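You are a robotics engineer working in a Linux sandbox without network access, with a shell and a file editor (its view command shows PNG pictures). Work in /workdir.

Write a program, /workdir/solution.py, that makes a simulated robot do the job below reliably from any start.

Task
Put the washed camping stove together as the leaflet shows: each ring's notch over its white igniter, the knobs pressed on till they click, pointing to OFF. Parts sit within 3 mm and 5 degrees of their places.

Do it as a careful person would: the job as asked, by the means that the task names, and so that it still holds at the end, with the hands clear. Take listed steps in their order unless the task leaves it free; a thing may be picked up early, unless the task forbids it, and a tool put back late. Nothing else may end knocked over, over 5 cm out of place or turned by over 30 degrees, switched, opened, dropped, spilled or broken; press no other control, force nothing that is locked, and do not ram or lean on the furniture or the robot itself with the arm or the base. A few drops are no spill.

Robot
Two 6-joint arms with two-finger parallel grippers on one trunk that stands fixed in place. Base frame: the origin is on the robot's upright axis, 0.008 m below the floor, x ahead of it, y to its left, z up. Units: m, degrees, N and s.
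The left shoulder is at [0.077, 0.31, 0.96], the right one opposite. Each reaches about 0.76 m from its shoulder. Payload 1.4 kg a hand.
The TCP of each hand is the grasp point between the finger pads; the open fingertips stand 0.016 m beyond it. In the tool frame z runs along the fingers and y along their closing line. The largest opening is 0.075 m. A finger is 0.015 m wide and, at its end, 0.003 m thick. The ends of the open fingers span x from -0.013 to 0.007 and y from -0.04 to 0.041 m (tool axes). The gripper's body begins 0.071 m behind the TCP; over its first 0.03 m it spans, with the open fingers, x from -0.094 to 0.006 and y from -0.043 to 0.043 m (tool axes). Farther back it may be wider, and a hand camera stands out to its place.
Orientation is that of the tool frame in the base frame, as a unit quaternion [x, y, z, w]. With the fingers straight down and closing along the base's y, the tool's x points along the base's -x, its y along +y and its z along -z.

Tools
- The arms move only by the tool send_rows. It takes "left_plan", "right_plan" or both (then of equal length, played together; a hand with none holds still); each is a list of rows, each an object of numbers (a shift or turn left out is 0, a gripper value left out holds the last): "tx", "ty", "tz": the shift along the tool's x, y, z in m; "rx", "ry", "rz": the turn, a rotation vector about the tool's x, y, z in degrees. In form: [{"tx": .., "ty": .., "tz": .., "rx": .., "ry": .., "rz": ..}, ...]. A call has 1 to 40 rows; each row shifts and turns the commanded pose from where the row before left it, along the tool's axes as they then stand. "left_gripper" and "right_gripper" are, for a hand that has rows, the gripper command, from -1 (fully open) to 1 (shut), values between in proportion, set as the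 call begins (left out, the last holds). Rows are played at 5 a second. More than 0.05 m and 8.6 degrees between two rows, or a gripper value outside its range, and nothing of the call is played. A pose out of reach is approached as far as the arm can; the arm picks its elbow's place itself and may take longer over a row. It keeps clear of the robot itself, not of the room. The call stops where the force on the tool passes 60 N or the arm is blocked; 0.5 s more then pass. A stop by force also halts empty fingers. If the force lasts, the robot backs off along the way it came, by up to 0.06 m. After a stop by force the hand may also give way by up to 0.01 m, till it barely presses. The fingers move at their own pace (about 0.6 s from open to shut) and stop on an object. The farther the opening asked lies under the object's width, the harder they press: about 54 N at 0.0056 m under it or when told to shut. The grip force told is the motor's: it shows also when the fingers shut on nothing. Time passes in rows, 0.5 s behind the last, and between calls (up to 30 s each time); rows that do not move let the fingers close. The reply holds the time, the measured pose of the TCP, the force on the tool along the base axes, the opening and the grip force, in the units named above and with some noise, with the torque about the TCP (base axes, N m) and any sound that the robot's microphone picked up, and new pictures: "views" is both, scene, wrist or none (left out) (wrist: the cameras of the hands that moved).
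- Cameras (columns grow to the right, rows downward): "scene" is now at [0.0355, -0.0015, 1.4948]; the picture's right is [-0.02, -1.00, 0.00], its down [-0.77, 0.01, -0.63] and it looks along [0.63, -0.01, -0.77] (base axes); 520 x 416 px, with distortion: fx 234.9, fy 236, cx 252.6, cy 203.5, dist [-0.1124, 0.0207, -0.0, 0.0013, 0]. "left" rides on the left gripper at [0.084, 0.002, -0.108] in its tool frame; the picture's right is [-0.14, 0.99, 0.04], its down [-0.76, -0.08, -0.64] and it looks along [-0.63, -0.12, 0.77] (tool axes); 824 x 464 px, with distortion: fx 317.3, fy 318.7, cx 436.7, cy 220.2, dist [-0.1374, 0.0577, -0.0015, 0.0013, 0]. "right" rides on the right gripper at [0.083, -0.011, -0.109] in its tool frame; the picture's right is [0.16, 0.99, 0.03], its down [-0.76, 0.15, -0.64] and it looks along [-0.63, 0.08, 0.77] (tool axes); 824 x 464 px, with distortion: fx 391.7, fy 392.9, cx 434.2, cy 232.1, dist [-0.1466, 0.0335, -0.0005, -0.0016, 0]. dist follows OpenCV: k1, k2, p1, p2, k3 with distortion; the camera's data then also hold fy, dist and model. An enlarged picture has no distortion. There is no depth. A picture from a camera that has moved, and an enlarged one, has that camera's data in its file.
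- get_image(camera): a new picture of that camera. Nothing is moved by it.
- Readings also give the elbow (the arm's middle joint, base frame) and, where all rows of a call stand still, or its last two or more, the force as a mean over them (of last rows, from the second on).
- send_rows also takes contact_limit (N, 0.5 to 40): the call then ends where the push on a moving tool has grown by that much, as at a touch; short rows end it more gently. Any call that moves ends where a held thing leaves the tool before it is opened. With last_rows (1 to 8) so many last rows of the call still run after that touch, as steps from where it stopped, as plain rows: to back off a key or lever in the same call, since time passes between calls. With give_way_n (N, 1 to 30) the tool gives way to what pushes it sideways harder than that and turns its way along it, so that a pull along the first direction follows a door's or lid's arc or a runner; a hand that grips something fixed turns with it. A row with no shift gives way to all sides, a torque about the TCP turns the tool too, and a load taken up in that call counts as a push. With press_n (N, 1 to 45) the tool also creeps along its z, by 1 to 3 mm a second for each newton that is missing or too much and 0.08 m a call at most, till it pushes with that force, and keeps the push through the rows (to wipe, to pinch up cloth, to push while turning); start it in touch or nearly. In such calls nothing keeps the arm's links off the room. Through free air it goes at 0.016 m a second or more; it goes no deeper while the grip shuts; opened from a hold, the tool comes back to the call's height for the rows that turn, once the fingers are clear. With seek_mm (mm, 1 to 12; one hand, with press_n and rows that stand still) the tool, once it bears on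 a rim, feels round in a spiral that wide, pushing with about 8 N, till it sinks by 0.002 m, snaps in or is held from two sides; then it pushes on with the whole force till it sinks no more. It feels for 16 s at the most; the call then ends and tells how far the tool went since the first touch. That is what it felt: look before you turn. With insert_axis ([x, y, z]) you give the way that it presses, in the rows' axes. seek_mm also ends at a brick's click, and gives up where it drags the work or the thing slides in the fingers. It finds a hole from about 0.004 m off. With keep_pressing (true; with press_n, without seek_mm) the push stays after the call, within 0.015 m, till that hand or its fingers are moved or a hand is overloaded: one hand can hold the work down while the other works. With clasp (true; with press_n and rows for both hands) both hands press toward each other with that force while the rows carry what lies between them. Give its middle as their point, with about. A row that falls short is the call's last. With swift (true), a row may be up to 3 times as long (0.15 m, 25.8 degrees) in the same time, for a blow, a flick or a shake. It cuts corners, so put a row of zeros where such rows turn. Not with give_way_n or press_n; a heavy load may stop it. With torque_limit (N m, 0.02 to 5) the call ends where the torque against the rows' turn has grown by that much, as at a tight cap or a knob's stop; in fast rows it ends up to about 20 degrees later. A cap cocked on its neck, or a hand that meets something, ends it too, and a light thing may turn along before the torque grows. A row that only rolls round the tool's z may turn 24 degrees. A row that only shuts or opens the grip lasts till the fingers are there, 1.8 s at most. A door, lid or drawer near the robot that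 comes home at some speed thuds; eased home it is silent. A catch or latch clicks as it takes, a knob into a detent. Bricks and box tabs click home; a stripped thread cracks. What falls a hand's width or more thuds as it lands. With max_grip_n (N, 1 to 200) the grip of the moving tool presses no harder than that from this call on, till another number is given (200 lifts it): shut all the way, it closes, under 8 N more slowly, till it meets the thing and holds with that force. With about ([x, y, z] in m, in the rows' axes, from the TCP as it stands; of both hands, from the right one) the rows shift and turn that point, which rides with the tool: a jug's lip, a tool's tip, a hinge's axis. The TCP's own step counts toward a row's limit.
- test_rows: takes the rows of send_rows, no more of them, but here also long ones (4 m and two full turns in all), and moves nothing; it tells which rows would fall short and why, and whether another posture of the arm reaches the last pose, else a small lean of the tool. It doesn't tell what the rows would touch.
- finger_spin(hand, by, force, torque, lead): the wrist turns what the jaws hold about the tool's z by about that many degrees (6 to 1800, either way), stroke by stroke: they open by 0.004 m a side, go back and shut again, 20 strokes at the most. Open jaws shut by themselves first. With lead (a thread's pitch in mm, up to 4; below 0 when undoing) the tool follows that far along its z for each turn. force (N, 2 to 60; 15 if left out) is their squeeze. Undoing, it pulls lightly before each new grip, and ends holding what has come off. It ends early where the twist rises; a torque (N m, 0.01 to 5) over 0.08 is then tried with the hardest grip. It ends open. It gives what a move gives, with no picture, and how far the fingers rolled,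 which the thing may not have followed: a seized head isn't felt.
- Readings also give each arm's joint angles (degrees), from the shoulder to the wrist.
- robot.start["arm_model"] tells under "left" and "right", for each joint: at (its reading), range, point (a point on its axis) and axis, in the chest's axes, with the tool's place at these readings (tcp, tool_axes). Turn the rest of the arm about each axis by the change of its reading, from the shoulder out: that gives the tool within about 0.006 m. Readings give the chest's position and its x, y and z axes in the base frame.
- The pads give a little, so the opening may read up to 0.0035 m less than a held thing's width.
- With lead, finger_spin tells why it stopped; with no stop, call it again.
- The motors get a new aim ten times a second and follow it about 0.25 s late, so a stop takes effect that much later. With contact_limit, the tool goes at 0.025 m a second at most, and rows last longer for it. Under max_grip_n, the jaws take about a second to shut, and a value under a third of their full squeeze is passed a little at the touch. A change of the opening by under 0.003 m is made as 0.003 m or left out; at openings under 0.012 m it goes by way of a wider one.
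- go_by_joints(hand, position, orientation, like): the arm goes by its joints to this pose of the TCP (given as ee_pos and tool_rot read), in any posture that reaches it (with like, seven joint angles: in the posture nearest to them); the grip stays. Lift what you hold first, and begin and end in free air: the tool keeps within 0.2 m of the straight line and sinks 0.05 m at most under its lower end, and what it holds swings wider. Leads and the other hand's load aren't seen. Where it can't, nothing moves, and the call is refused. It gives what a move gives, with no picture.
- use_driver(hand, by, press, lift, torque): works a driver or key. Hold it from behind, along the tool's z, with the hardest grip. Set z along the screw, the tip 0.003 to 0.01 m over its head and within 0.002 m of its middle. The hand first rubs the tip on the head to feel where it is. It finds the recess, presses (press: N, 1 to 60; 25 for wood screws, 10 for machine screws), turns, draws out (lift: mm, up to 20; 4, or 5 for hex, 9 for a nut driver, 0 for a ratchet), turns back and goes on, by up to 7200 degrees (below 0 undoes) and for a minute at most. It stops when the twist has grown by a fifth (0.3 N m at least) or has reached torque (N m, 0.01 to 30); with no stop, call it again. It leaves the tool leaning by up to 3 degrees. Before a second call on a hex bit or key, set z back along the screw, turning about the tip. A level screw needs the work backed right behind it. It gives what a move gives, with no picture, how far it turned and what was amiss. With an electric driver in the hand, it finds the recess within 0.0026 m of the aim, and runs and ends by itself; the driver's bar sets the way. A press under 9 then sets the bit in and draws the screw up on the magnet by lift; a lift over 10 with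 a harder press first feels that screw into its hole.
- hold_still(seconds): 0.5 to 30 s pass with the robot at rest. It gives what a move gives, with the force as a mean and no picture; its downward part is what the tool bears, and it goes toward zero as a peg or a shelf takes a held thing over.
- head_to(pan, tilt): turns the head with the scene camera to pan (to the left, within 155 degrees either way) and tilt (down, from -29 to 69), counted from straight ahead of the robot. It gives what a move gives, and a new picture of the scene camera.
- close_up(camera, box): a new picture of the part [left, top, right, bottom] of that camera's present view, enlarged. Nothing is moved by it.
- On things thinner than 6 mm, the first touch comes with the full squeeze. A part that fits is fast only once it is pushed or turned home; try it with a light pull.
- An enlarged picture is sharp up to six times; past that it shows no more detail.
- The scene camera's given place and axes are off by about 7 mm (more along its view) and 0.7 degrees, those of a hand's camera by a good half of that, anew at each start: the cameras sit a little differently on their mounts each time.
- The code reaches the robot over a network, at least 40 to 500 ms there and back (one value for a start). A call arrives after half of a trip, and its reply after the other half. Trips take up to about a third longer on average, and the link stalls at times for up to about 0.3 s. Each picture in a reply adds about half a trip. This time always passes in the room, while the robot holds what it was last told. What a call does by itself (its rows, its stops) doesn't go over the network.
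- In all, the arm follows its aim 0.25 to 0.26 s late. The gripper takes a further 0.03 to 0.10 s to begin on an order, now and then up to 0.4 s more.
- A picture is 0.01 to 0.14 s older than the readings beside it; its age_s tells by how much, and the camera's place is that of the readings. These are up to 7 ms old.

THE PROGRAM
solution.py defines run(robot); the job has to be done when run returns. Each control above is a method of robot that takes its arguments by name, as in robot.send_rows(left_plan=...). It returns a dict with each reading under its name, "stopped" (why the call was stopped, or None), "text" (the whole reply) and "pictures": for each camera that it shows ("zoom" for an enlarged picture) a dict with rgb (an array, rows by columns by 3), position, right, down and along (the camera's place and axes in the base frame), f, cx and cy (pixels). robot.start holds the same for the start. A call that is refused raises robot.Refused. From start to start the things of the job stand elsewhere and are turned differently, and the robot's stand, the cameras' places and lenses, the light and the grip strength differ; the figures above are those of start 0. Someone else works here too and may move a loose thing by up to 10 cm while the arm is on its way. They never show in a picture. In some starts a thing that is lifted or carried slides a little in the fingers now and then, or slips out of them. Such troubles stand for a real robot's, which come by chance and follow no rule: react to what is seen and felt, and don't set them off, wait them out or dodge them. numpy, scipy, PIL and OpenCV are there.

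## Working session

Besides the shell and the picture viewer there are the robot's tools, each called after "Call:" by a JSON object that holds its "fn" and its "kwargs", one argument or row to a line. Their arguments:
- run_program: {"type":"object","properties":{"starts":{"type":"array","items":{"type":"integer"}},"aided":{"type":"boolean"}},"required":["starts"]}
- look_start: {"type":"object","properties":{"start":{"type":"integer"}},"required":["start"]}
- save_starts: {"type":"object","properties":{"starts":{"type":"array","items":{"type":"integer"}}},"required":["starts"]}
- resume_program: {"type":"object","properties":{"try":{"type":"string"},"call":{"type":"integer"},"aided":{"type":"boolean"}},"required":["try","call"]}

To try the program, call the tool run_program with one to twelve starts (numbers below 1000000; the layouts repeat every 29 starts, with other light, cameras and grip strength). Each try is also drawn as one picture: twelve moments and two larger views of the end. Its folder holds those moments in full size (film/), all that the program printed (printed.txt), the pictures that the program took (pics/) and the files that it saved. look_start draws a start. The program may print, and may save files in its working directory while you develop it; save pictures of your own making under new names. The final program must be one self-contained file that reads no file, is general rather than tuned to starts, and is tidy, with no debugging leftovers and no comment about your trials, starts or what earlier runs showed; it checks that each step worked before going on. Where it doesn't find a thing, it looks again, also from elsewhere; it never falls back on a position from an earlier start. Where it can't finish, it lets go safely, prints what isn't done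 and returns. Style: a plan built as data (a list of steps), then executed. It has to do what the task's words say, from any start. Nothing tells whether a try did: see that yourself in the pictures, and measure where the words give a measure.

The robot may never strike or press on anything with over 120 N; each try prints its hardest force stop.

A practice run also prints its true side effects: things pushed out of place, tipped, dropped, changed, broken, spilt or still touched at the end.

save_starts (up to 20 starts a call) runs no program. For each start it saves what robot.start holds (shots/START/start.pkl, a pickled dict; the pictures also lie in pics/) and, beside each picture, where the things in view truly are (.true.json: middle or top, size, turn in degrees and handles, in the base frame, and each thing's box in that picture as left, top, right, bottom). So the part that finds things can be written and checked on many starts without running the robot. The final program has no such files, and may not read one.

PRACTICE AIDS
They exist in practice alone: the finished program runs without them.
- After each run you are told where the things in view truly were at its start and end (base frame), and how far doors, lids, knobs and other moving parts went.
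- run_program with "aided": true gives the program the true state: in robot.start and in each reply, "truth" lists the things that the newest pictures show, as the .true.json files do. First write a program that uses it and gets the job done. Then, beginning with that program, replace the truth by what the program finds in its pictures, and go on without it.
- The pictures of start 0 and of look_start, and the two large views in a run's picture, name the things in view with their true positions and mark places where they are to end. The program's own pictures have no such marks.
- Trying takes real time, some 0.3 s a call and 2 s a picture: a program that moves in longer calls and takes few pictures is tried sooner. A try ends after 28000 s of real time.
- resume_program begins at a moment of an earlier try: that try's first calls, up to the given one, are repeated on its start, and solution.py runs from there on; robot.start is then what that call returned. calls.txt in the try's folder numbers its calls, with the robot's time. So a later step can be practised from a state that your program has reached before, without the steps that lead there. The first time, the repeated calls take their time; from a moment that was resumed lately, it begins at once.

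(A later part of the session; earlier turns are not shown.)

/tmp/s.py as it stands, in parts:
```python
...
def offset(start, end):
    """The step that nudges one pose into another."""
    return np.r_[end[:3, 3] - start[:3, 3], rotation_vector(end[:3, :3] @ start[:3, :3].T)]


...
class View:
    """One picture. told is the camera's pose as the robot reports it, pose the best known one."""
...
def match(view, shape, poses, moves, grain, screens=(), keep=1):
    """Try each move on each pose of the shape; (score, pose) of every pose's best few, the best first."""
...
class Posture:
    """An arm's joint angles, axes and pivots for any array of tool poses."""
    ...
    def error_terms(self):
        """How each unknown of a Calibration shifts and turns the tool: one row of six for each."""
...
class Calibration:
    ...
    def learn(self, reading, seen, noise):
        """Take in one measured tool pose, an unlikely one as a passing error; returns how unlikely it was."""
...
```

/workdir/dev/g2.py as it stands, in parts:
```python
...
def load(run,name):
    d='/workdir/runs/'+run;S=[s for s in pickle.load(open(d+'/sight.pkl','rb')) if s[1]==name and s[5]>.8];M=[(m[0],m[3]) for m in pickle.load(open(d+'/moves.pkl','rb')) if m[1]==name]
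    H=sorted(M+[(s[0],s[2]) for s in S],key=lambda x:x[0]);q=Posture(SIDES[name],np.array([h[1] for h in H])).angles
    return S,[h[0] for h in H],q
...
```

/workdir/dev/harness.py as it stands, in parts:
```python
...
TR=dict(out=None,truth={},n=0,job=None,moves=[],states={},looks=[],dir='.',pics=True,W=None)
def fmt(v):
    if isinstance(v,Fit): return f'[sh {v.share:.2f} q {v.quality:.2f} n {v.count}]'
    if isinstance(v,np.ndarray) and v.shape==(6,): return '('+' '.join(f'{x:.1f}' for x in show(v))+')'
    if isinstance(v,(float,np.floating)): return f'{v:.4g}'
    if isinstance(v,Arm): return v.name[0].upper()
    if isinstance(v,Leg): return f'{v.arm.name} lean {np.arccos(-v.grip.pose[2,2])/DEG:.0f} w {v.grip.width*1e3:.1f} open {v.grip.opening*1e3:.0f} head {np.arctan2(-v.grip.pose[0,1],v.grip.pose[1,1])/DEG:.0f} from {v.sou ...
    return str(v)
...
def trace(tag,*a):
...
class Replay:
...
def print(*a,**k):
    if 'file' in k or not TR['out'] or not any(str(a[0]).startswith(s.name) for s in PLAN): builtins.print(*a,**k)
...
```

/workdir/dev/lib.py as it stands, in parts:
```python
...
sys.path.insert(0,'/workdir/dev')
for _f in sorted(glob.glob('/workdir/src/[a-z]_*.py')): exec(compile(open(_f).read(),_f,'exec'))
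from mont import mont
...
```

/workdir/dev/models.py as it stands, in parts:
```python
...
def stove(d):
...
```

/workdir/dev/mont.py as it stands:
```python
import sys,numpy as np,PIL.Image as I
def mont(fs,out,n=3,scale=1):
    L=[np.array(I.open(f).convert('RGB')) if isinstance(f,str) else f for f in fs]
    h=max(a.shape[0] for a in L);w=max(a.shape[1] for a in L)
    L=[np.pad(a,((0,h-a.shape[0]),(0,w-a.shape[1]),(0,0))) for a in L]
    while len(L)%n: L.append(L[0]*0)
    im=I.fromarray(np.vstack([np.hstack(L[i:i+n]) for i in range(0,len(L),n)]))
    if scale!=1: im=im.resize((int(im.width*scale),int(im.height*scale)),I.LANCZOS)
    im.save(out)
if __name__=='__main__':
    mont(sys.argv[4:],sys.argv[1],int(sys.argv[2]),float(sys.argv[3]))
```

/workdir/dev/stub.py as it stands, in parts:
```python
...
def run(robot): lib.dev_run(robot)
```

```bash
cd /workdir && cat src/f_world.py src/i_arm.py; sed -n 120,200p dev/harness.py
```

```text
# ---------------------------------------------------------------- what is known of the table

KINDS = ("ring", "cap", "support", "knob")
HEIGHT = {"ring": RING_TOP, "cap": 11, "support": 44.2, "knob": 25}
WEIGHT = {"ring": 0.3, "cap": 0.6, "support": 4.0, "knob": 0.2}    # roughly, in newtons
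SYMMETRY = {"ring": 1, "cap": 24, "support": 4, "knob": 1}
SEAT_LEVEL = {"ring": BURNER_TOP - RING_SPIGOT, "cap": BURNER_TOP - RING_SPIGOT + RING_TOP - CAP_SPIGOT - 0.8,
              "support": -WELL_DEPTH, "knob": COLLAR_TOP}


@dataclass(eq=False)
class Part:
    kind: str
    size: str = ""
    pose: np.ndarray = None
    bay: int = None          # where on the stove it sits; None while it is loose
    tries: int = 0           # at getting it there

    def __str__(self):
        return f"{self.size} {self.kind}".strip()

    @property
    def radius(self):
        return {"support": 64.5, "knob": 18}.get(self.kind) or RING_RADIUS[self.size] + 2 * (self.kind == "cap")

    @property
    def outline(self):
        rim = circle(self.radius, 32)
        return rim * self.radius / abs(rim).max(1, keepdims=True) if self.kind == "support" else rim[::2]

    @property
    def hull(self):
        """Points on the rims by which it can rest on a plane."""
        shares = {"ring": [(0.5, 0), (1, RING_SPIGOT), (1, RING_TOP)], "knob": [(1, 0), (1, 10), (0.45, 25)],
                  "cap": [(0.55, 0), (1, CAP_SPIGOT), (1, 9), (0.6, 11)], "support": [(1, 0), (1, HEIGHT["support"])]}
        return np.vstack([level(self.outline * share, z) for share, z in shares[self.kind]])

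    @property
    def is_tumbled(self):
        return self.kind != "support" and self.pose is not None and tilt_of(self.pose) > 12 * DEG


@functools.lru_cache(maxsize=None)
def shape_of(kind, size, scale):
    maker = {"stove": stove_shape, "ring": ring_shape, "cap": cap_shape, "support": support_shape, "knob": knob_shape}
    return (maker[kind](size) if size else maker[kind]()).scaled(scale)


@dataclass
class World:
    stove: np.ndarray
    scale: float
    sizes: tuple             # of the burners, from left to right
    parts: list = field(default_factory=list)
    extent: np.ndarray = None    # points that are known to lie over the table
    margin: float = 3 * MM       # kept beside things

    @property
    def mm(self):
        """The length of one nominal millimetre."""
        return self.scale * MM

    @property
    def table(self):
        return self.stove[2, 3] - STOVE_HEIGHT * self.mm

    def shape(self, part=None):
        return shape_of(part.kind, part.size, self.scale) if part else shape_of("stove", self.sizes, self.scale)

    def middle(self, part):
        return apply(part.pose, (0, 0, HEIGHT[part.kind] / 2 * self.mm))

    def on_stove(self, *point):
        return self.stove @ frame(origin=np.array(point) * self.mm)

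    def seat(self, kind, bay):
        return self.on_stove(BAYS[bay], SPINDLE_Y if kind == "knob" else BURNER_Y, SEAT_LEVEL[kind])

    def move_stove(self, pose):
        for part in self.parts:
            if part.bay is not None:
                part.pose = pose @ inv(self.stove) @ part.pose
        self.stove = pose

    def floor(self, points):
        """The height of the table, the stove's top or a burner's well under each point."""
        x, y, _ = np.moveaxis(apply(inv(self.stove), points) / self.mm, -1, 0)
        in_well = np.maximum(abs(wrapped(x, BAYS[2])), abs(y - BURNER_Y)) < WELL_HALF - self.margin / MM
        on_top = np.maximum(abs(x) - STOVE_HALF[0], abs(y) - STOVE_HALF[1]) < self.margin / MM
        return self.table + on_top * (STOVE_HEIGHT - in_well * WELL_DEPTH) * self.mm

    def empty_bays(self, kind):
        return [bay for bay in range(len(BAYS)) if not self.fitted(kind, bay)]

    def loose(self, kind):
        return [part for part in self.parts if part.kind == kind and part.bay is None]

    def bay_for(self, part):
        """Where a part belongs; those that are all alike keep their order, or a seat that they are already over."""
        def travel(bays):
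            ways = [norm((self.seat(part.kind, bay) - other.pose)[:2, 3]) for bay, other in zip(bays, loose)]
            return sum(way ** 2 - (way < 0.02) for way in ways)

        if part.size or part.bay is not None:
            return self.sizes.index(part.size) if part.size else part.bay
        loose = self.loose(part.kind)
        return min(itertools.permutations(self.empty_bays(part.kind)), key=travel)[loose.index(part)]

    def fitted(self, kind, bay):
        return next((part for part in self.parts if (part.kind, part.bay) == (kind, bay)), None)

    def body(self, part):
        return apply(part.pose, part.hull * self.mm)

    def lying_over(self, part):
        """The parts that overlap this one from above, the highest last."""
        def top(thing):
            return self.body(thing)[:, 2].max()

        def covers(other):
            is_near = norm((self.middle(other) - self.middle(part))[:2]) < (other.radius + part.radius - 5) * self.mm
            is_on_burner = other.bay is not None and other.size
            return is_near and top(other) > top(part) and (part.kind == "ring" or not is_on_burner)

        return sorted(filter(covers, self.parts), key=top)

    def is_seated(self, part, bay):
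        """Whether a part has sunk into its place, which then leaves it less play than the tolerances."""
        miss = inv(self.seat(part.kind, bay)) @ part.pose
        turn = 0 if part.kind == "cap" else wrapped(yaw_of(miss), 2 * np.pi / SYMMETRY[part.kind])
        is_sunk = abs(miss[2, 3]) < 1.6 * MM and tilt_of(miss) < 3 * DEG
        return is_sunk and norm(miss[:2, 3]) < 4.2 * MM and abs(turn) < 3.5 * DEG

    def screens(self, thing=None):
        """All that can hide a part, or the stove."""
        others = [(self.shape(part), part.pose) for part in self.parts if part is not thing]
        return others + [(self.shape(), self.stove)] * (thing is not None)

    def obstacles(self, moving):
        """Upright boxes with round corners: pose of the top, half sizes without the rounding, its radius."""
        boxes = [(self.on_stove(0, 0, -WELL_DEPTH), STOVE_HALF, 0),
                 (self.on_stove(0, STOVE_HALF[1], -10), (STOVE_HALF[0] - 20, 22), 0),    # the gas inlet
                 (self.on_stove(0, 320, 220), (260, 100), 0),                            # the leaflet
                 (upright(TRUNK[2] * UP), TRUNK[:2] / self.mm, 0)]
        for x, size in zip(BAYS, self.sizes):
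            boxes += [(self.on_stove(x, BURNER_Y, BURNER_TOP), (0, 0), RING_RADIUS[size] + 1),
                      (self.on_stove(x, BURNER_Y, IGNITER_TOP), (0, 0), RING_RADIUS[size] - 2),
                      (self.on_stove(x, SPINDLE_Y, SPINDLE_TOP), (0, 0), 4)]
        for part in self.parts:
            if part is not moving:
                square, body = part.radius * (part.kind == "support"), self.body(part)
                boxes.append((upright([*body.mean(0)[:2], body[:, 2].max()], yaw_of(part.pose)),
                              (square, square), part.radius - square))
        return boxes

    def gaps(self, points, moving=None):
        """How far each point is from the table and from all on it but the moving part."""
        gaps = points[..., 2] - self.floor(points)
        flat = points[..., :2] @ [1, 1j]
        for top, (length, width), radius in self.obstacles(moving):
            local = (flat - top[:2, 3] @ [1, 1j]) * np.exp(-1j * yaw_of(top))
            x, y = abs(local.real) - length * self.mm, abs(local.imag) - width * self.mm
            aside = np.where((x > 0) & (y > 0), np.sqrt(x * x + y * y), np.maximum(x, y)) - radius * self.mm
            gaps = np.minimum(gaps, np.maximum(aside - self.margin, points[..., 2] - top[2, 3]))
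        return gaps

    def is_free(self, place):
        return self.gaps(place[:3, 3] + UP * 4 * MM) > 2 * MM
# ---------------------------------------------------------------- an arm

WIDEST = 0.075
SAFE_TWIST = 0.18        # newton metres about the closing line
BEARING = 8 * MM         # a tool that stays this far above its command is held up by more than friction


class Setback(Exception):
    """A step did not work out; the job looks again and has another go."""


class Arm:
    def __init__(self, robot, name):
        self.robot, self.name, self.side = robot, name, SIDES[name]
        self.calibration = Calibration(self.side)
        self.play = 0.0                  # of the shoulder's gear
        self.load = self.hold = None     # the part in the hand, and its pose in the tool frame
        self.weight = 0.0                # of that part
        self.sounds = []
        self.reading = self.command = self.read_pose(robot.start)
        self.told_mount = self.mount = inv(self.reading) @ View(robot.start["pictures"][name]).told
        self.rest = tool_pose(PARKED * [1, self.side, 1], self.side * 70 * DEG, 12 * DEG)
        self.note(robot.start)

    def read_pose(self, reply):
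        return frame(Rotation.from_quat(reply[f"{self.name}_tool_rot"]).as_matrix(), reply[f"{self.name}_ee_pos"])

    def note(self, reply):
        self.track(self.read_pose(reply))
        self.width = reply[f"{self.name}_width"]
        self.force = np.array(reply[f"{self.name}_ft_force"])
        self.sounds += re.findall(r"\w+", str(reply.get("heard") or ""))

    def track(self, reading):
        before, after = Posture(self.side, np.array([self.reading, reading])).angles[:, 0]
        self.play = np.clip(self.play + before - after, -BACKLASH, BACKLASH)
        self.calibration.fade(reading)
        self.reading = reading

    @property
    def bent(self):
        """The reading, moved by what the motors can't feel: the play of the shoulder and the flex of the links."""
        swing = Posture(self.side, self.reading).error_terms()[0]
        return nudged(self.reading, self.play * swing - FLEX * offset(self.reading, self.command))

    @property
    def pose(self):
        return self.calibration.true_pose(self.bent)

    def leeway(self, poses):
        """How far the joints stay from their limits, both as they truly stand and as they are read."""
        return np.minimum(*Posture(self.side, np.array([poses, self.calibration.reading_for(poses)])).leeway)

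    def send(self, commands, opening=None, pace=0.03, pause=0):
        """Lead the commanded pose through the given ones, by at most `pace` a row, as far as each is in reach."""
        rows, served = [], []
        for number, command in enumerate(commands, 1):
            step = offset(self.command, command)
            count = 1 + int(max(norm(step[:3]) / pace, norm(step[3:]) / (8 * DEG)))
            served += [number] * count
            for _ in range(count):
                shift, turn = step.reshape(2, 3) / count @ self.command[:3, :3]
                rows.append(dict(zip(("tx", "ty", "tz", "rx", "ry", "rz"), [*shift.tolist(), *(turn / DEG).tolist()])))
                self.command = nudged(self.command, step / count)
        rows, served = rows + [{}] * pause, served + [len(commands)] * pause
        fingers = {} if opening is None else {f"{self.name}_gripper": float(max(1 - 2 * opening / WIDEST, -1))}
        for first in range(0, len(rows), 40):
            reply = self.robot.send_rows(**{f"{self.name}_plan": rows[first:first + 40]}, **fingers)
            self.note(reply)
            trace("send", self, len(rows), fingers, reply)  #DEV
            if reply["stopped"]:
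                self.command = self.reading
                raise Setback(f"the {self.name} arm {reply['stopped']}")
            if short := re.search(r"out of reach.*?row (\d+)", reply["text"]):
                self.command = self.reading
                return self.send(commands[served[first + int(short[1]) - 1]:], pace=pace)

    def carrying(self, readings, relief=0.0):
        """The commands that hold the tool at these readings under the weight of its load, less a relief."""
        if not self.load:
            return readings
        return Posture(self.side, readings).straining((self.weight - relief) * UP, self.hold[:3, 3])

    @property
    def lag(self):
        """How far the tool stays above the place where its command would hold it in free air."""
        return (self.carrying(self.reading) - self.command)[2, 3]

    @property
    def may_droop(self):
        """Whether the load's weight twists it nearly as hard as the pads can hold."""
        return bool(self.weight * norm(apply(inv(self.hold), PADS)[:2]) > SAFE_TWIST)

    def weigh(self, trust):
        """Correct the weight of a freely hanging load by how far the arm sags."""
        if self.load:
            give = (self.carrying(self.reading) - self.carrying(self.reading, 1.0))[2, 3]
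            usual = WEIGHT[self.load.kind]
            self.weight = np.clip(self.weight - trust * self.lag / give, 0.3 * usual, 3 * usual)

    def follow(self, path, opening=None, pace=0.03):
        self.send(self.carrying(self.calibration.reading_for(np.array(path))), opening, pace, pause=1)

    def rise(self, height):
        """Pull up lightly; tells whether the hand came along, which it doesn't while it holds what is fast."""
        start = self.pose
        self.follow([start, raised(start, height)], pace=0.01)
        return (self.pose - start)[2, 3] > height / 4

    def settle(self, goal, tolerance, tries=8):
        """Work the soft joints toward a pose till the tool is over it; its height matters less."""
        for _ in range(tries):
            miss = offset(self.pose, goal)
            if norm(miss[:2]) < tolerance and abs(miss[2]) < 3 * MM and norm(miss[3:]) < 0.8 * DEG:
                break
            if distance(self.carrying(self.reading), self.command) > 0.04:
                raise Setback(f"something holds the {self.name} hand back")
            miss[2] = max(miss[2], -8 * MM) * (abs(miss[2]) > 2 * MM)
            self.send([nudged(self.command, miss)], pace=0.008)
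            self.weigh(0.2)

    def lower(self, goal, stride):
        """Go down to a pose in strides, till the tool is there or bears on something; returns the height left."""
        miss = goal[:3, 3] - self.pose[:3, 3]
        for _ in range(20):
            if miss[2] > -0.8 * MM or self.lag > 2 * BEARING:
                break
            self.send([frame(origin=[*miss[:2], np.clip(miss[2], -stride, -2 * MM)]) @ self.command], pace=0.008)
            before, miss = miss, goal[:3, 3] - self.pose[:3, 3]
            trace("down", offset(goal, self.pose), self.lag)  #DEV
            if miss[2] - before[2] < 0.7 * MM and (self.lag > BEARING or self.force[2] > 4):
                break
        return -miss[2]

    def press(self, force):
        """Push down on whatever the tool bears on, and a little outward if that spares the soft wrist."""
        posture = Posture(self.side, self.reading)
        outward = np.cross(posture.axes[1], UP)
        pushes = (share * force * (slant * outward - UP) for share in np.arange(1, 0, -0.02) for slant in np.arange(5) / 20)
        self.send([posture.straining(next(push for push in pushes if posture.give(push) < MOST_GIVE))], pace=0.02)

    def rub(self, goal):
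        """Circle over a pose with the load barely bearing, so that a part which rests on a rim drops in."""
        middle = frame(origin=(goal - self.pose)[:3, 3] * [1, 1, 0]) @ self.carrying(self.reading, 1.0)
        spiral = np.tile(level(circle(1, 8), 0), (3, 1)) * np.linspace(3 * MM, 7 * MM, 24)[:, None]
        self.send([middle, *frame(origin=spiral) @ middle, middle], pace=0.008)

    def drag(self, way):
        """Slide what the fingers hold along the table, pulling only as hard as it takes."""
        start, force, come = self.reading, 3.0, 0.0
        for _ in range(30):
            if come > norm(way) or force > 25:
                break
            posture = Posture(self.side, frame(origin=come * unit(way)) @ start)
            self.send([posture.straining(force * unit(way))], pace=0.008)
            before, come = come, (self.reading - start)[:3, 3] @ unit(way)
            force += np.clip(1 - (come - before) / (3 * MM), -1, 1) * 1.5
            trace("drag", force, come)  #DEV
        self.press(0)

    def set_fingers(self, opening):
        self.send([], opening, pause=1)

    def picture(self, box=None):
        view = take_picture(self.robot, self.name, box)
        self.track(view.told @ inv(self.told_mount))
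        view.pose = self.pose @ self.mount
        return view

    def fingers(self):
        return finger_shape(round(self.width, 3)), self.pose

    def find_fingers(self):
        """Learn how the camera sits on its bracket from where it sees the open fingers."""
        view, (shape, tool) = self.picture(), self.fingers()
        _, start = match(view, shape, [tool], shifts(12 * MM, 1.5 * MM, view.pose[:3, :2].T), 1.5 * MM)[0]
        result = fit([view], shape, tool, [4 * MM] * 3 + [0.003] * 3, np.array([4, 3, 2, 1, 1]) * MM,
                     about=view.pose, start=start)
        trace("fingers", self.name, result, offset(self.mount, inv(result.pose) @ view.pose))  #DEV
        if result.share > 0.6:
            self.mount = inv(result.pose) @ view.pose
        return result.share > 0.6
    return resumed_job(None,(run,n))
import builtins
def print(*a,**k):
    if 'file' in k or not TR['out'] or not any(str(a[0]).startswith(s.name) for s in PLAN): builtins.print(*a,**k)
def crop_look(l,pose=None,w=170,h=110):
    v=l['view'];pose=l['pose'] if pose is None else pose
    im=overlay(v,[(l['world'].shape(l['part']),pose)],screens=[l['fingers']]);c=np.clip(v.project(l['guess'][:3,3]).astype(int),[w,h],v.size-[w,h])
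    im=cv2.resize(im,(2*w,2*h),interpolation=cv2.INTER_AREA) if v.focal[0]>500 or l['kind']=='support' else im[c[1]-h:c[1]+h,c[0]-w:c[0]+w].copy()
    cv2.putText(im,f"{l['run'][9:]}/{l['n']}",(2,14),0,.5,(0,0,255));return im
def head_look(run,n,job):
    """the head look that ended at or before call n"""
    d=glob.glob(f'/workdir/runs/{run}')[0];L=pickle.load(open(d+'/log.pkl','rb'));F=pic_files(d,L)
    i=max(k for k in range(n+1) if L[k][0]=='get_image' and L[k][1]['camera']=='scene');V=[]
    while i<len(L) and (not V or L[i][0]=='close_up'):
        p=list(L[i][2]['pictures'].values())[0];v=View({**p,'rgb':np.array(PIL.Image.open(F[i]).convert('RGB'))});v.pose=v.told@job.head.tilt_error;V.append(v);i+=1
    k=Look.__new__(Look);k.whole,k.tiles,k.details=V[0],V[1:4],V[4:];k.truth=next((L[q][2]['truth'] for q in range(i-len(V),-1,-1) if len(L[q][2].get('truth') or [])>=13),None)
    k.enlarged=lambda px,z:k.tiles[int(np.clip(px[0]//174,0,2))];return k
```

```bash
cd /workdir && cat > dev/q5.py <<'E'
import re,glob,numpy as np
R=[]
for d in sorted(glob.glob('/workdir/runs/05[1248]_*')):
    cal=False
    for l in open(d+'/trace.txt'):
        if re.match(r'\d+ scale',l): cal=True
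        m=re.match(r'(\d+) stove (\w) \[sh (\S+) q (\S+) n (\d+)\] \((.*)\)',l)
        if m and cal:
            o=np.array(m[6].split(),float);R.append((d[-12:],int(m[1]),m[2],float(m[3]),float(m[4]),int(m[5]),np.linalg.norm(o[:3]),np.linalg.norm(o[3:])))
print(len(R))
A=np.array([r[3:] for r in R])
for lo,hi in((5,15),(15,25),(25,41),(41,60),(60,100),(100,999)):
  for sl,sh in((.5,.7),(.7,.8),(.8,.9),(.9,1.01)):
    k=(A[:,2]>=lo)&(A[:,2]<hi)&(A[:,0]>=sl)&(A[:,0]<sh)
    if k.any(): print(lo,hi,sl,k.sum(),'mm',np.percentile(A[k,3],[50,90,100]).round(1),'deg',np.percentile(A[k,4],[50,90,100]).round(1))
for r in R:
    if r[3]>.7 and r[5]>40 and (r[7]>2.5 or r[6]>14): print(*r[:6],round(r[6],1),round(r[7],1))
E
python dev/q5.py; grep -c "does not make out" runs/05[1248]*/trace.txt | grep -v ":0"
```

```text
4384
5 15 0.5 25 mm [ 4.3  8.7 10.6] deg [1.2 2.8 4.4]
5 15 0.7 18 mm [ 4.   7.3 20.8] deg [1.4 3.2 4.4]
5 15 0.8 11 mm [2.2 3.3 3.4] deg [0.5 0.9 1.5]
5 15 0.9 57 mm [ 1.8  6.6 16.3] deg [0.6 1.5 5.5]
15 25 0.5 36 mm [ 5.5 13.9 20.7] deg [1.  3.3 4.2]
15 25 0.7 12 mm [ 4.9 11.3 13.8] deg [1.2 2.7 7. ]
15 25 0.8 29 mm [ 3.6  9.6 11.3] deg [0.9 2.  4.6]
15 25 0.9 106 mm [ 5.1 16.3 18.7] deg [0.9 2.  3.5]
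25 41 0.5 22 mm [ 5.4 12.5 13.7] deg [2.1 3.5 4. ]
25 41 0.7 43 mm [ 2.8 10.8 21.6] deg [0.5 2.2 5.6]
25 41 0.8 64 mm [ 2.4  8.1 28. ] deg [0.7 2.1 7. ]
25 41 0.9 207 mm [ 1.7 11.3 29.5] deg [0.4 2.  6.7]
41 60 0.5 7 mm [ 3.3 15.7 28.2] deg [0.5 3.  5.9]
41 60 0.7 13 mm [ 7.6 21.6 29.5] deg [0.5 4.7 8.1]
41 60 0.8 40 mm [ 1.3  4.7 12.8] deg [0.2 1.1 2.2]
41 60 0.9 262 mm [ 0.9  3.6 30.6] deg [0.2 0.6 2.7]
60 100 0.5 22 mm [ 4.5 22.2 28.2] deg [0.9 3.  4.6]
60 100 0.7 34 mm [ 1.8 11.9 21.9] deg [0.3 1.6 3.1]
60 100 0.8 139 mm [ 0.8  2.9 28.3] deg [0.2 0.4 1.8]
60 100 0.9 777 mm [ 0.7  1.9 13.7] deg [0.1 0.3 2.2]
100 999 0.5 2 mm [0.7 0.9 0.9] deg [0.3 0.4 0.4]
100 999 0.7 29 mm [ 1.8  6.2 10.5] deg [0.2 0.4 0.7]
100 999 0.8 175 mm [0.8 2.  8.8] deg [0.1 0.3 0.7]
100 999 0.9 1765 mm [ 0.5  1.3 11.9] deg [0.1 0.2 0.7]
/051_start34 764 L 0.92 0.82 46 3.2 2.7
/052_start69 110 R 0.71 0.55 64 16.1 1.2
/054_start72 113 R 0.73 0.53 73 18.9 3.1
/054_start73 228 R 0.98 0.83 58 21.5 1.2
/054_start78 456 L 0.95 0.82 42 16.9 0.7
058_start122 54 R 0.73 0.53 67 10.0 3.0
058_start122 552 R 0.71 0.54 58 19.7 8.1
058_start122 724 R 0.75 0.56 41 22.1 4.9
058_start125 189 R 0.79 0.66 44 9.3 4.0
058_start126 403 L 0.88 0.77 61 28.3 1.8
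058_start126 405 L 1.0 0.87 52 24.4 1.7
058_start126 413 L 1.0 0.87 55 30.6 2.4
058_start126 565 L 0.73 0.59 67 21.9 2.6
058_start126 575 L 0.94 0.79 59 15.7 2.2
runs/051_start32/trace.txt:1
runs/058_start121/trace.txt:12
```

```bash
cd /workdir && cat dev/rp.py; cat dev/ed.py; sed -n 1,75p src/h_survey.py; cat src/a_geometry.py | sed -n 1,97p | grep -A6 -E "^def (offset|nudged|distance)"; du -sh runs; df -h . | tail -1
```

```text
from lib import *
import lib
d=glob.glob(f'/workdir/runs/{sys.argv[1]}')[0];TR['out']=open('/workdir/v/trace.txt','w');os.system('rm -rf /workdir/v/o;mkdir -p /workdir/v/o');TR['dir']='/workdir/v/o';TR['all']=True
try: run(Replay(d,int(sys.argv[2]) if len(sys.argv)>2 else 10**9))
except BaseException as e: print(traceback.format_exc()[-500:] if isinstance(e,Exception) else e)
if not os.path.exists(d+'/looks.pkl'): pickle.dump(TR['looks'],open(d+'/looks.pkl','wb'))
if not os.path.exists(d+'/states.pkl'): pickle.dump(TR['states'],open(d+'/states.pkl','wb'))
def sub(f,a,b):
    f=_f(f);s=open(f).read();assert s.count(a)==1,(f,a,s.count(a));open(f,'w').write(s.replace(a,b))
def block(f,start,end,new):
    f=_f(f);s=open(f).read();i=s.index(start);j=s.index(end,i) if end else len(s);open(f,'w').write(s[:i]+new+s[j:])
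def _f(f):
    import glob;return glob.glob(f'/workdir/src/{f}_*.py')[0] if len(f)==1 else f
# ---------------------------------------------------------------- looking over the table

CONVINCING = 0.62        # the least quality of a fit that is believed
LEAST_MERIT = {"ring": 1.2, "cap": 1.65, "knob": 1.65, "support": 1.65}    # the same for a fallen part
FINE = np.array([2.5, 1.2, 0.8, 0.8]) * MM
NEAR_YAWS = {"ring": range(-6, 7, 2), "cap": [0], "knob": [-10, 0, 10], "support": [-3, 0, 3]}
EVERY_YAW = {"ring": range(0, 360, 2), "cap": [0], "knob": range(0, 360, 10), "support": range(-45, 45, 3)}
# How high the outlines of a part lie that show from above, and how far inside its radius.
OUTLINES = {"support": (4, [-1, 8]), "cap": (7, [-1]), "knob": (5, [-2]), "ring": (22, [0, 8, 15])}


def take_picture(robot, camera, box=None):
    if box is None:
        return View(robot.get_image(camera=camera)["pictures"][camera])
    return View(robot.close_up(camera=camera, box=[int(edge) for edge in box])["pictures"]["zoom"])


def spun(pose, degrees):
    return pose @ upright((0, 0, 0), np.asarray(degrees) * DEG)


class Look:
    """What a camera sees from one place: a whole picture, and enlarged ones as they are needed."""

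    def __init__(self, camera):
        self.camera = camera
        self.whole = camera.picture()
        self.tiles, self.details = [], []

    def enlarged(self, pixel, zoom):
        size = np.round(self.whole.size / zoom)
        corner = np.round(np.clip(pixel - size / 2, 0, self.whole.size - size))
        return self.camera.picture(np.r_[corner, corner + size])

    @property
    def views(self):
        return [self.whole, *self.tiles]

    def best_view(self, point):
        """The tile that has the point farthest from its border, else the whole picture."""
        def room(view):
            pixel = view.project(point)
            return 20 if view is self.whole else min(*pixel, *(view.size - pixel))
        return max(self.views, key=room)

    def detail(self, point, radius):
        """A picture that shows a ball round the point as sharply as is of use."""
        for view in self.details:
            if view.holds(view.project(point), radius / view.pixel_size(point)):
                return view
        pixel = self.whole.pixel_size(point)
        zoom = min(self.whole.size[1] * pixel / (2 * radius), pixel / (0.1 * MM), 6)
        if zoom < 1.3:
            return self.whole
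        self.details.append(self.enlarged(self.whole.project(point), zoom))
        return self.details[-1]


class Head:
    """The scene camera."""

    def __init__(self, robot):
        self.robot, self.aim = robot, None
        self.tilt_error, self.eye = np.eye(4), None

    def picture(self, box=None):
        view = take_picture(self.robot, "scene", box)
        view.pose = view.told @ self.tilt_error
        return view

    def look(self, aim, height):
        """A look with three tiles along the band of the table that the arms can reach."""
        if aim != self.aim:
            self.robot.head_to(pan=aim[0], tilt=aim[1])
            self.aim = aim
def nudged(poses, steps):
    """Each pose shifted by its step[:3] and turned by step[3:] about its own origin, in outer axes."""
    return frame(rotation(steps[..., 3:]) @ poses[..., :3, :3], poses[..., :3, 3] + steps[..., :3])


def offset(start, end):
    """The step that nudges one pose into another."""
    return np.r_[end[:3, 3] - start[:3, 3], rotation_vector(end[:3, :3] @ start[:3, :3].T)]


def yaw_of(pose):
    return np.arctan2(pose[1, 0] - pose[0, 1], pose[0, 0] + pose[1, 1])
--
def distance(start, end):
    """How far apart two poses are, with a turn counted as its arc at a hand's length."""
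    return norm(offset(start, end) * [1, 1, 1, 0.15, 0.15, 0.15])
21G	runs
/dev/vda        252G   24G   58G  29% /
```

```bash
cd /workdir && cp -r src dev/src_058 && cat > dev/k1.py <<'E'
# record every stove sighting of a try by replaying it
from lib import *
import lib,copy
_s=Job.sight_stove
for d in sys.argv[1:]:
    REC=[];TR.update(out=open(os.devnull,'w'),n=0,pics=False,W=None,states={},looks=[],moves=[])
    rp=Replay(d)
    def s(self,arm,view):
        w=self.world
        REC.append(dict(n=TR['n'],file=rp.files[TR['n']],view={k:v for k,v in view.__dict__.items() if k not in('rgb','cache')},calibrated=self.calibrated,
            blob=pickle.dumps((w,{k:v for k,v in arm.__dict__.items() if k!='robot'}))))
        r=_s(self,arm,view);REC[-1]['result']=r;return r
    Job.sight_stove=s
    try: run(rp)
    except BaseException as e: print(d[-12:],traceback.format_exc()[-200:] if isinstance(e,Exception) else e)
    pickle.dump(REC,open(d+'/sights.pkl','wb'));print(d[-12:],len(REC),TR['n'],len(rp.log),flush=True)
E
cd dev; D=(/workdir/runs/058_*); time (python k1.py ${D[@]:0:6} > /tmp/a & python k1.py ${D[@]:6:6} > /tmp/b; wait); cat /tmp/a /tmp/b
```

```text
The stove is put together.
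058_start117 119 811 812
The stove is put together.
058_start119 130 918 919
The stove is put together.
058_start120 117 775 776
Not done: set the pan supports into the wells; press the knobs on, pointing to OFF
058_start121 170 1191 1192
Not done: set the pan supports into the wells; press the knobs on, pointing to OFF
058_start122 113 806 807
The stove is put together.
058_start125 124 743 744
The stove is put together.
058_start126 122 803 804
The stove is put together.
058_start133 146 988 989
The stove is put together.
058_start137 141 953 954
The stove is put together.
058_start142 143 912 913
The stove is put together.
058_start148 132 975 976
The stove is put together.
058_start174 143 985 986
real	8m15.230s
user	15m22.366s
sys	0m12.862s
```

```bash
cd /workdir && sed -i "s#glob.glob('/workdir/src/\[a-z\]_\*.py')#glob.glob(os.environ.get('SRC','/workdir/src')+'/[a-z]_*.py')#" dev/lib.py && head -5 dev/lib.py | tail -2; cat > dev/k2.py <<'E'
# look at recorded sightings
from lib import *
def sights(pattern,want=lambda r:True):
    for d in sorted(glob.glob(f'/workdir/runs/{pattern}')):
        if not os.path.exists(d+'/sights.pkl'): continue
        for r in pickle.load(open(d+'/sights.pkl','rb')):
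            r['run']=os.path.basename(d)
            w,a=pickle.loads(r['blob']);arm=Arm.__new__(Arm);arm.__dict__=a;r['arm'],r['world']=arm,w
            if want(r): yield r
def view_of(r):
    v=View.__new__(View);v.__dict__=dict(r['view'],rgb=np.array(PIL.Image.open(r['file']).convert('RGB')),cache={});return v
def surprise(arm,w,res):
    c=copy.deepcopy(arm.calibration);return c.learn(arm.bent,w.stove@inv(res.pose)@arm.pose,2*res.doubt)
import copy
if __name__=='__main__':
    A=[]
    for r in sights(sys.argv[1],lambda r:r['calibrated'] and r['result']):
        res,arm,w=r['result'],r['arm'],r['world'];s=surprise(arm,w,res);A.append((s,res.share,res.count))
        T=Posture(arm.side,arm.bent).error_terms()
        if s>60: print(r['run'],r['n'],arm.name[0],str(arm.load),fmt(res),round(s),fmt(offset(arm.pose,w.stove@inv(res.pose)@arm.pose)),'prior',fmt(np.sqrt(np.diag(T.T@arm.calibration.doubt@T))))
    A=np.array(A);print(len(A),np.percentile(A[:,0],[50,75,90,95,99]))
E
cd dev; python k2.py '058*' | cut -c1-170; D=(/workdir/runs/052_*); (SRC=/workdir/dev/src_052 python k1.py ${D[@]:0:6} > /tmp/a & SRC=/workdir/dev/src_052 python k1.py ${D[@]:6:6} > /tmp/b; wait); cat /tmp/a /tmp/b | grep -v together
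```

```text
for _f in sorted(glob.glob(os.environ.get('SRC','/workdir/src')+'/[a-z]_*.py')): exec(compile(open(_f).read(),_f,'exec'))
from mont import mont
058_start122 552 r None [sh 0.71 q 0.54 n 58] 457 (16.9 6.8 -7.4 3.3 6.9 2.6) prior (0.8 0.9 1.0 0.1 0.1 0.1)
058_start122 724 r None [sh 0.75 q 0.56 n 41] 209 (-14.4 -9.0 14.2 -2.5 2.2 -3.6) prior (2.0 2.6 1.2 0.1 0.3 0.2)
058_start126 565 l None [sh 0.73 q 0.59 n 67] 313 (17.7 -6.3 -11.2 -1.6 -2.1 0.1) prior (0.9 0.8 0.8 0.1 0.1 0.1)
058_start126 575 l knob [sh 0.94 q 0.79 n 59] 566 (-12.2 3.7 9.2 0.4 2.1 0.4) prior (1.0 0.8 0.7 0.2 0.1 0.2)
058_start142 98 l medium ring [sh 0.98 q 0.90 n 171] 157 (-11.3 -0.4 -3.6 0.1 0.7 -0.1) prior (0.9 1.0 1.3 0.1 0.2 0.1)
058_start142 242 l large ring [sh 0.98 q 0.88 n 114] 149 (-10.6 1.6 -4.4 0.3 0.6 -0.0) prior (0.9 1.0 1.4 0.1 0.2 0.1)
058_start142 246 l large ring [sh 0.98 q 0.89 n 104] 78 (-3.8 -0.5 -1.4 0.1 0.1 0.1) prior (0.4 0.5 0.5 0.1 0.1 0.2)
058_start142 291 l small ring [sh 0.95 q 0.85 n 195] 101 (-8.3 -0.5 -2.2 0.1 0.4 -0.1) prior (0.8 0.9 1.2 0.1 0.1 0.1)
058_start142 340 l small cap [sh 0.94 q 0.83 n 164] 62 (-3.4 0.3 -0.6 0.1 0.3 0.0) prior (0.4 0.5 0.5 0.0 0.1 0.1)
058_start142 479 l medium cap [sh 0.91 q 0.82 n 124] 67 (-6.9 0.1 -0.8 0.1 0.4 0.1) prior (0.8 0.9 1.1 0.1 0.1 0.1)
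058_start142 527 l support [sh 0.79 q 0.66 n 119] 72 (1.8 -0.3 -1.0 0.1 0.1 -0.1) prior (0.8 0.7 0.4 0.1 0.1 0.1)
884 [ 2.23  4.39  8.75 14.26 67.74]
/052_start50 148 1048 1049
/052_start58 132 861 862
/052_start59 112 723 724
/052_start60 134 912 913
/052_start62 112 763 764
/052_start65 123 816 817
/052_start66 116 753 754
/052_start67 127 829 830
/052_start69 114 748 749
/052_start71 119 759 760
/052_start79 133 914 915
/052_start81 113 683 684
```

```bash
cd /workdir && grep -E "stove L|scale|fingers" runs/058_start142/trace.txt | head -28; echo;  grep -E "stove R|scale|fingers" runs/058_start121/trace.txt | head -12; grep -h "^[0-9]* scale" runs/05[1248]_*/trace.txt | awk '{printf "%.1f ", ($3/$4-1)*100}'; echo; cd dev; python k2.py '052*' | cut -c1-170
```

```text
11 fingers left [sh 0.96 q 0.88 n 102] (0.6 6.9 1.6 -0.2 -0.0 0.1)
12 stove L [sh 1.00 q 0.92 n 329] (-5.0 16.1 -3.1 1.4 7.2 0.3)
14 stove L [sh 0.99 q 0.89 n 265] (10.9 -12.9 -2.5 -1.6 -0.6 0.1)
16 stove L [sh 0.99 q 0.90 n 354] (5.0 -0.1 6.3 -0.0 -0.5 0.2)
18 stove L [sh 1.00 q 0.92 n 312] (-1.1 0.9 -1.1 -0.1 -0.0 0.1)
20 stove L [sh 0.98 q 0.90 n 235] (0.5 -0.0 1.5 -0.1 0.0 -0.1)
22 stove L [sh 0.99 q 0.91 n 303] (3.8 3.1 0.5 0.2 -0.1 0.0)
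25 fingers right [sh 0.98 q 0.91 n 101] (-6.1 3.4 3.6 -0.1 -0.2 0.0)
36 scale 1.003 0.9979
53 stove L [sh 0.96 q 0.89 n 104] (3.0 -0.6 1.4 -0.3 -0.2 -0.1)
56 stove L [sh 0.98 q 0.89 n 104] (0.5 -0.3 -0.3 -0.1 -0.1 -0.1)
67 stove L [sh 0.96 q 0.89 n 97] (0.7 -0.2 -0.8 -0.2 0.0 -0.0)
70 stove L [sh 0.87 q 0.72 n 90] (2.2 0.1 -0.1 -0.1 0.0 -0.1)
80 stove L [sh 0.87 q 0.73 n 62] (0.4 1.4 -0.3 0.0 -0.1 -0.1)
83 stove L [sh 0.95 q 0.85 n 90] (-0.5 0.6 1.8 -0.2 -0.1 0.0)
86 stove L [sh 0.95 q 0.85 n 83] (0.3 -0.1 0.2 -0.1 -0.0 0.1)
95 stove L [sh 0.95 q 0.84 n 84] (-0.2 -0.3 -0.2 -0.1 0.1 0.2)
98 stove L [sh 0.98 q 0.90 n 171] (-11.3 -0.4 -3.6 0.1 0.7 -0.1)
107 stove L [sh 0.98 q 0.89 n 134] (-3.1 0.3 -0.6 0.0 0.1 0.1)
112 stove L [sh 0.98 q 0.89 n 138] (-0.8 0.6 0.1 0.1 -0.0 0.0)
121 stove L [sh 0.99 q 0.89 n 125] (-1.6 0.1 -0.2 -0.0 0.1 0.1)
127 stove L [sh 0.99 q 0.90 n 139] (-1.1 0.0 -0.4 0.0 0.1 -0.0)
172 stove L [sh 0.00 q 0.00 n 0] (0.0 0.0 0.0 0.0 0.0 0.0)
225 stove L [sh 1.00 q 0.93 n 32] (-0.1 1.1 -1.0 -0.0 0.2 -0.2)
242 stove L [sh 0.98 q 0.88 n 114] (-10.6 1.6 -4.4 0.3 0.6 -0.0)
246 stove L [sh 0.98 q 0.89 n 104] (-3.8 -0.5 -1.4 0.1 0.1 0.1)
249 stove L [sh 0.98 q 0.88 n 101] (-0.7 0.1 0.1 0.0 -0.0 0.1)
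265 stove L [sh 0.98 q 0.90 n 192] (0.9 -0.1 -0.3 -0.0 -0.0 0.0)

11 fingers left [sh 0.95 q 0.82 n 100] (-6.5 5.4 9.1 0.3 0.2 -0.2)
26 fingers right [sh 0.94 q 0.84 n 102] (-3.9 1.6 4.8 -0.3 0.3 0.2)
27 stove R [sh 0.97 q 0.88 n 186] (17.0 -12.9 -21.1 -6.1 2.6 0.2)
29 stove R [sh 0.97 q 0.87 n 292] (-0.8 -0.3 -1.9 0.4 1.4 -0.1)
31 stove R [sh 0.97 q 0.87 n 301] (1.1 -0.7 0.6 -0.3 -0.1 0.2)
33 stove R [sh 0.91 q 0.81 n 277] (0.4 0.6 -0.7 0.1 -0.0 0.0)
35 stove R [sh 0.96 q 0.87 n 300] (0.3 -0.8 0.7 -0.1 0.0 0.0)
37 stove R [sh 0.96 q 0.87 n 300] (-0.0 0.0 0.1 -0.1 0.0 0.1)
37 scale 1.08 1.081
101 stove R [sh 0.00 q 0.00 n 0] (0.0 -0.0 -0.0 -0.0 0.0 0.0)
104 stove R [sh 0.00 q 0.00 n 0] (0.0 -0.0 -0.0 0.0 0.0 0.0)
113 stove R [sh 0.00 q 0.00 n 0] (0.0 -0.0 -0.0 -0.0 0.0 0.0)
-0.2 0.0 -0.1 -0.5 -0.4 0.1 -0.2 -0.2 0.0 -0.1 -0.2 -0.3 -0.3 -0.4 -0.2 -0.3 -0.3 -0.3 -0.2 -0.2 -0.2 -0.1 -0.4 -0.2 -0.3 -0.2 -0.3 -0.3 -0.4 0.3 -0.3 -0.3 -0.2 -0.2 -0.2 -0.1 0.0 -0.2 -0.3 -0.3 -0.2 0.5 -0.2 -0.2 
052_start65 475 r support [sh 0.96 q 0.87 n 85] 101 (5.5 2.7 -0.7 0.1 0.1 1.1) prior (0.8 0.9 1.0 0.1 0.1 0.1)
052_start65 523 r None [sh 0.98 q 0.86 n 122] 63 (3.7 1.2 -0.5 0.0 -0.0 0.7) prior (0.7 0.7 0.8 0.1 0.1 0.1)
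891 [ 2.08  4.12  6.9   9.5  24.7 ]
```

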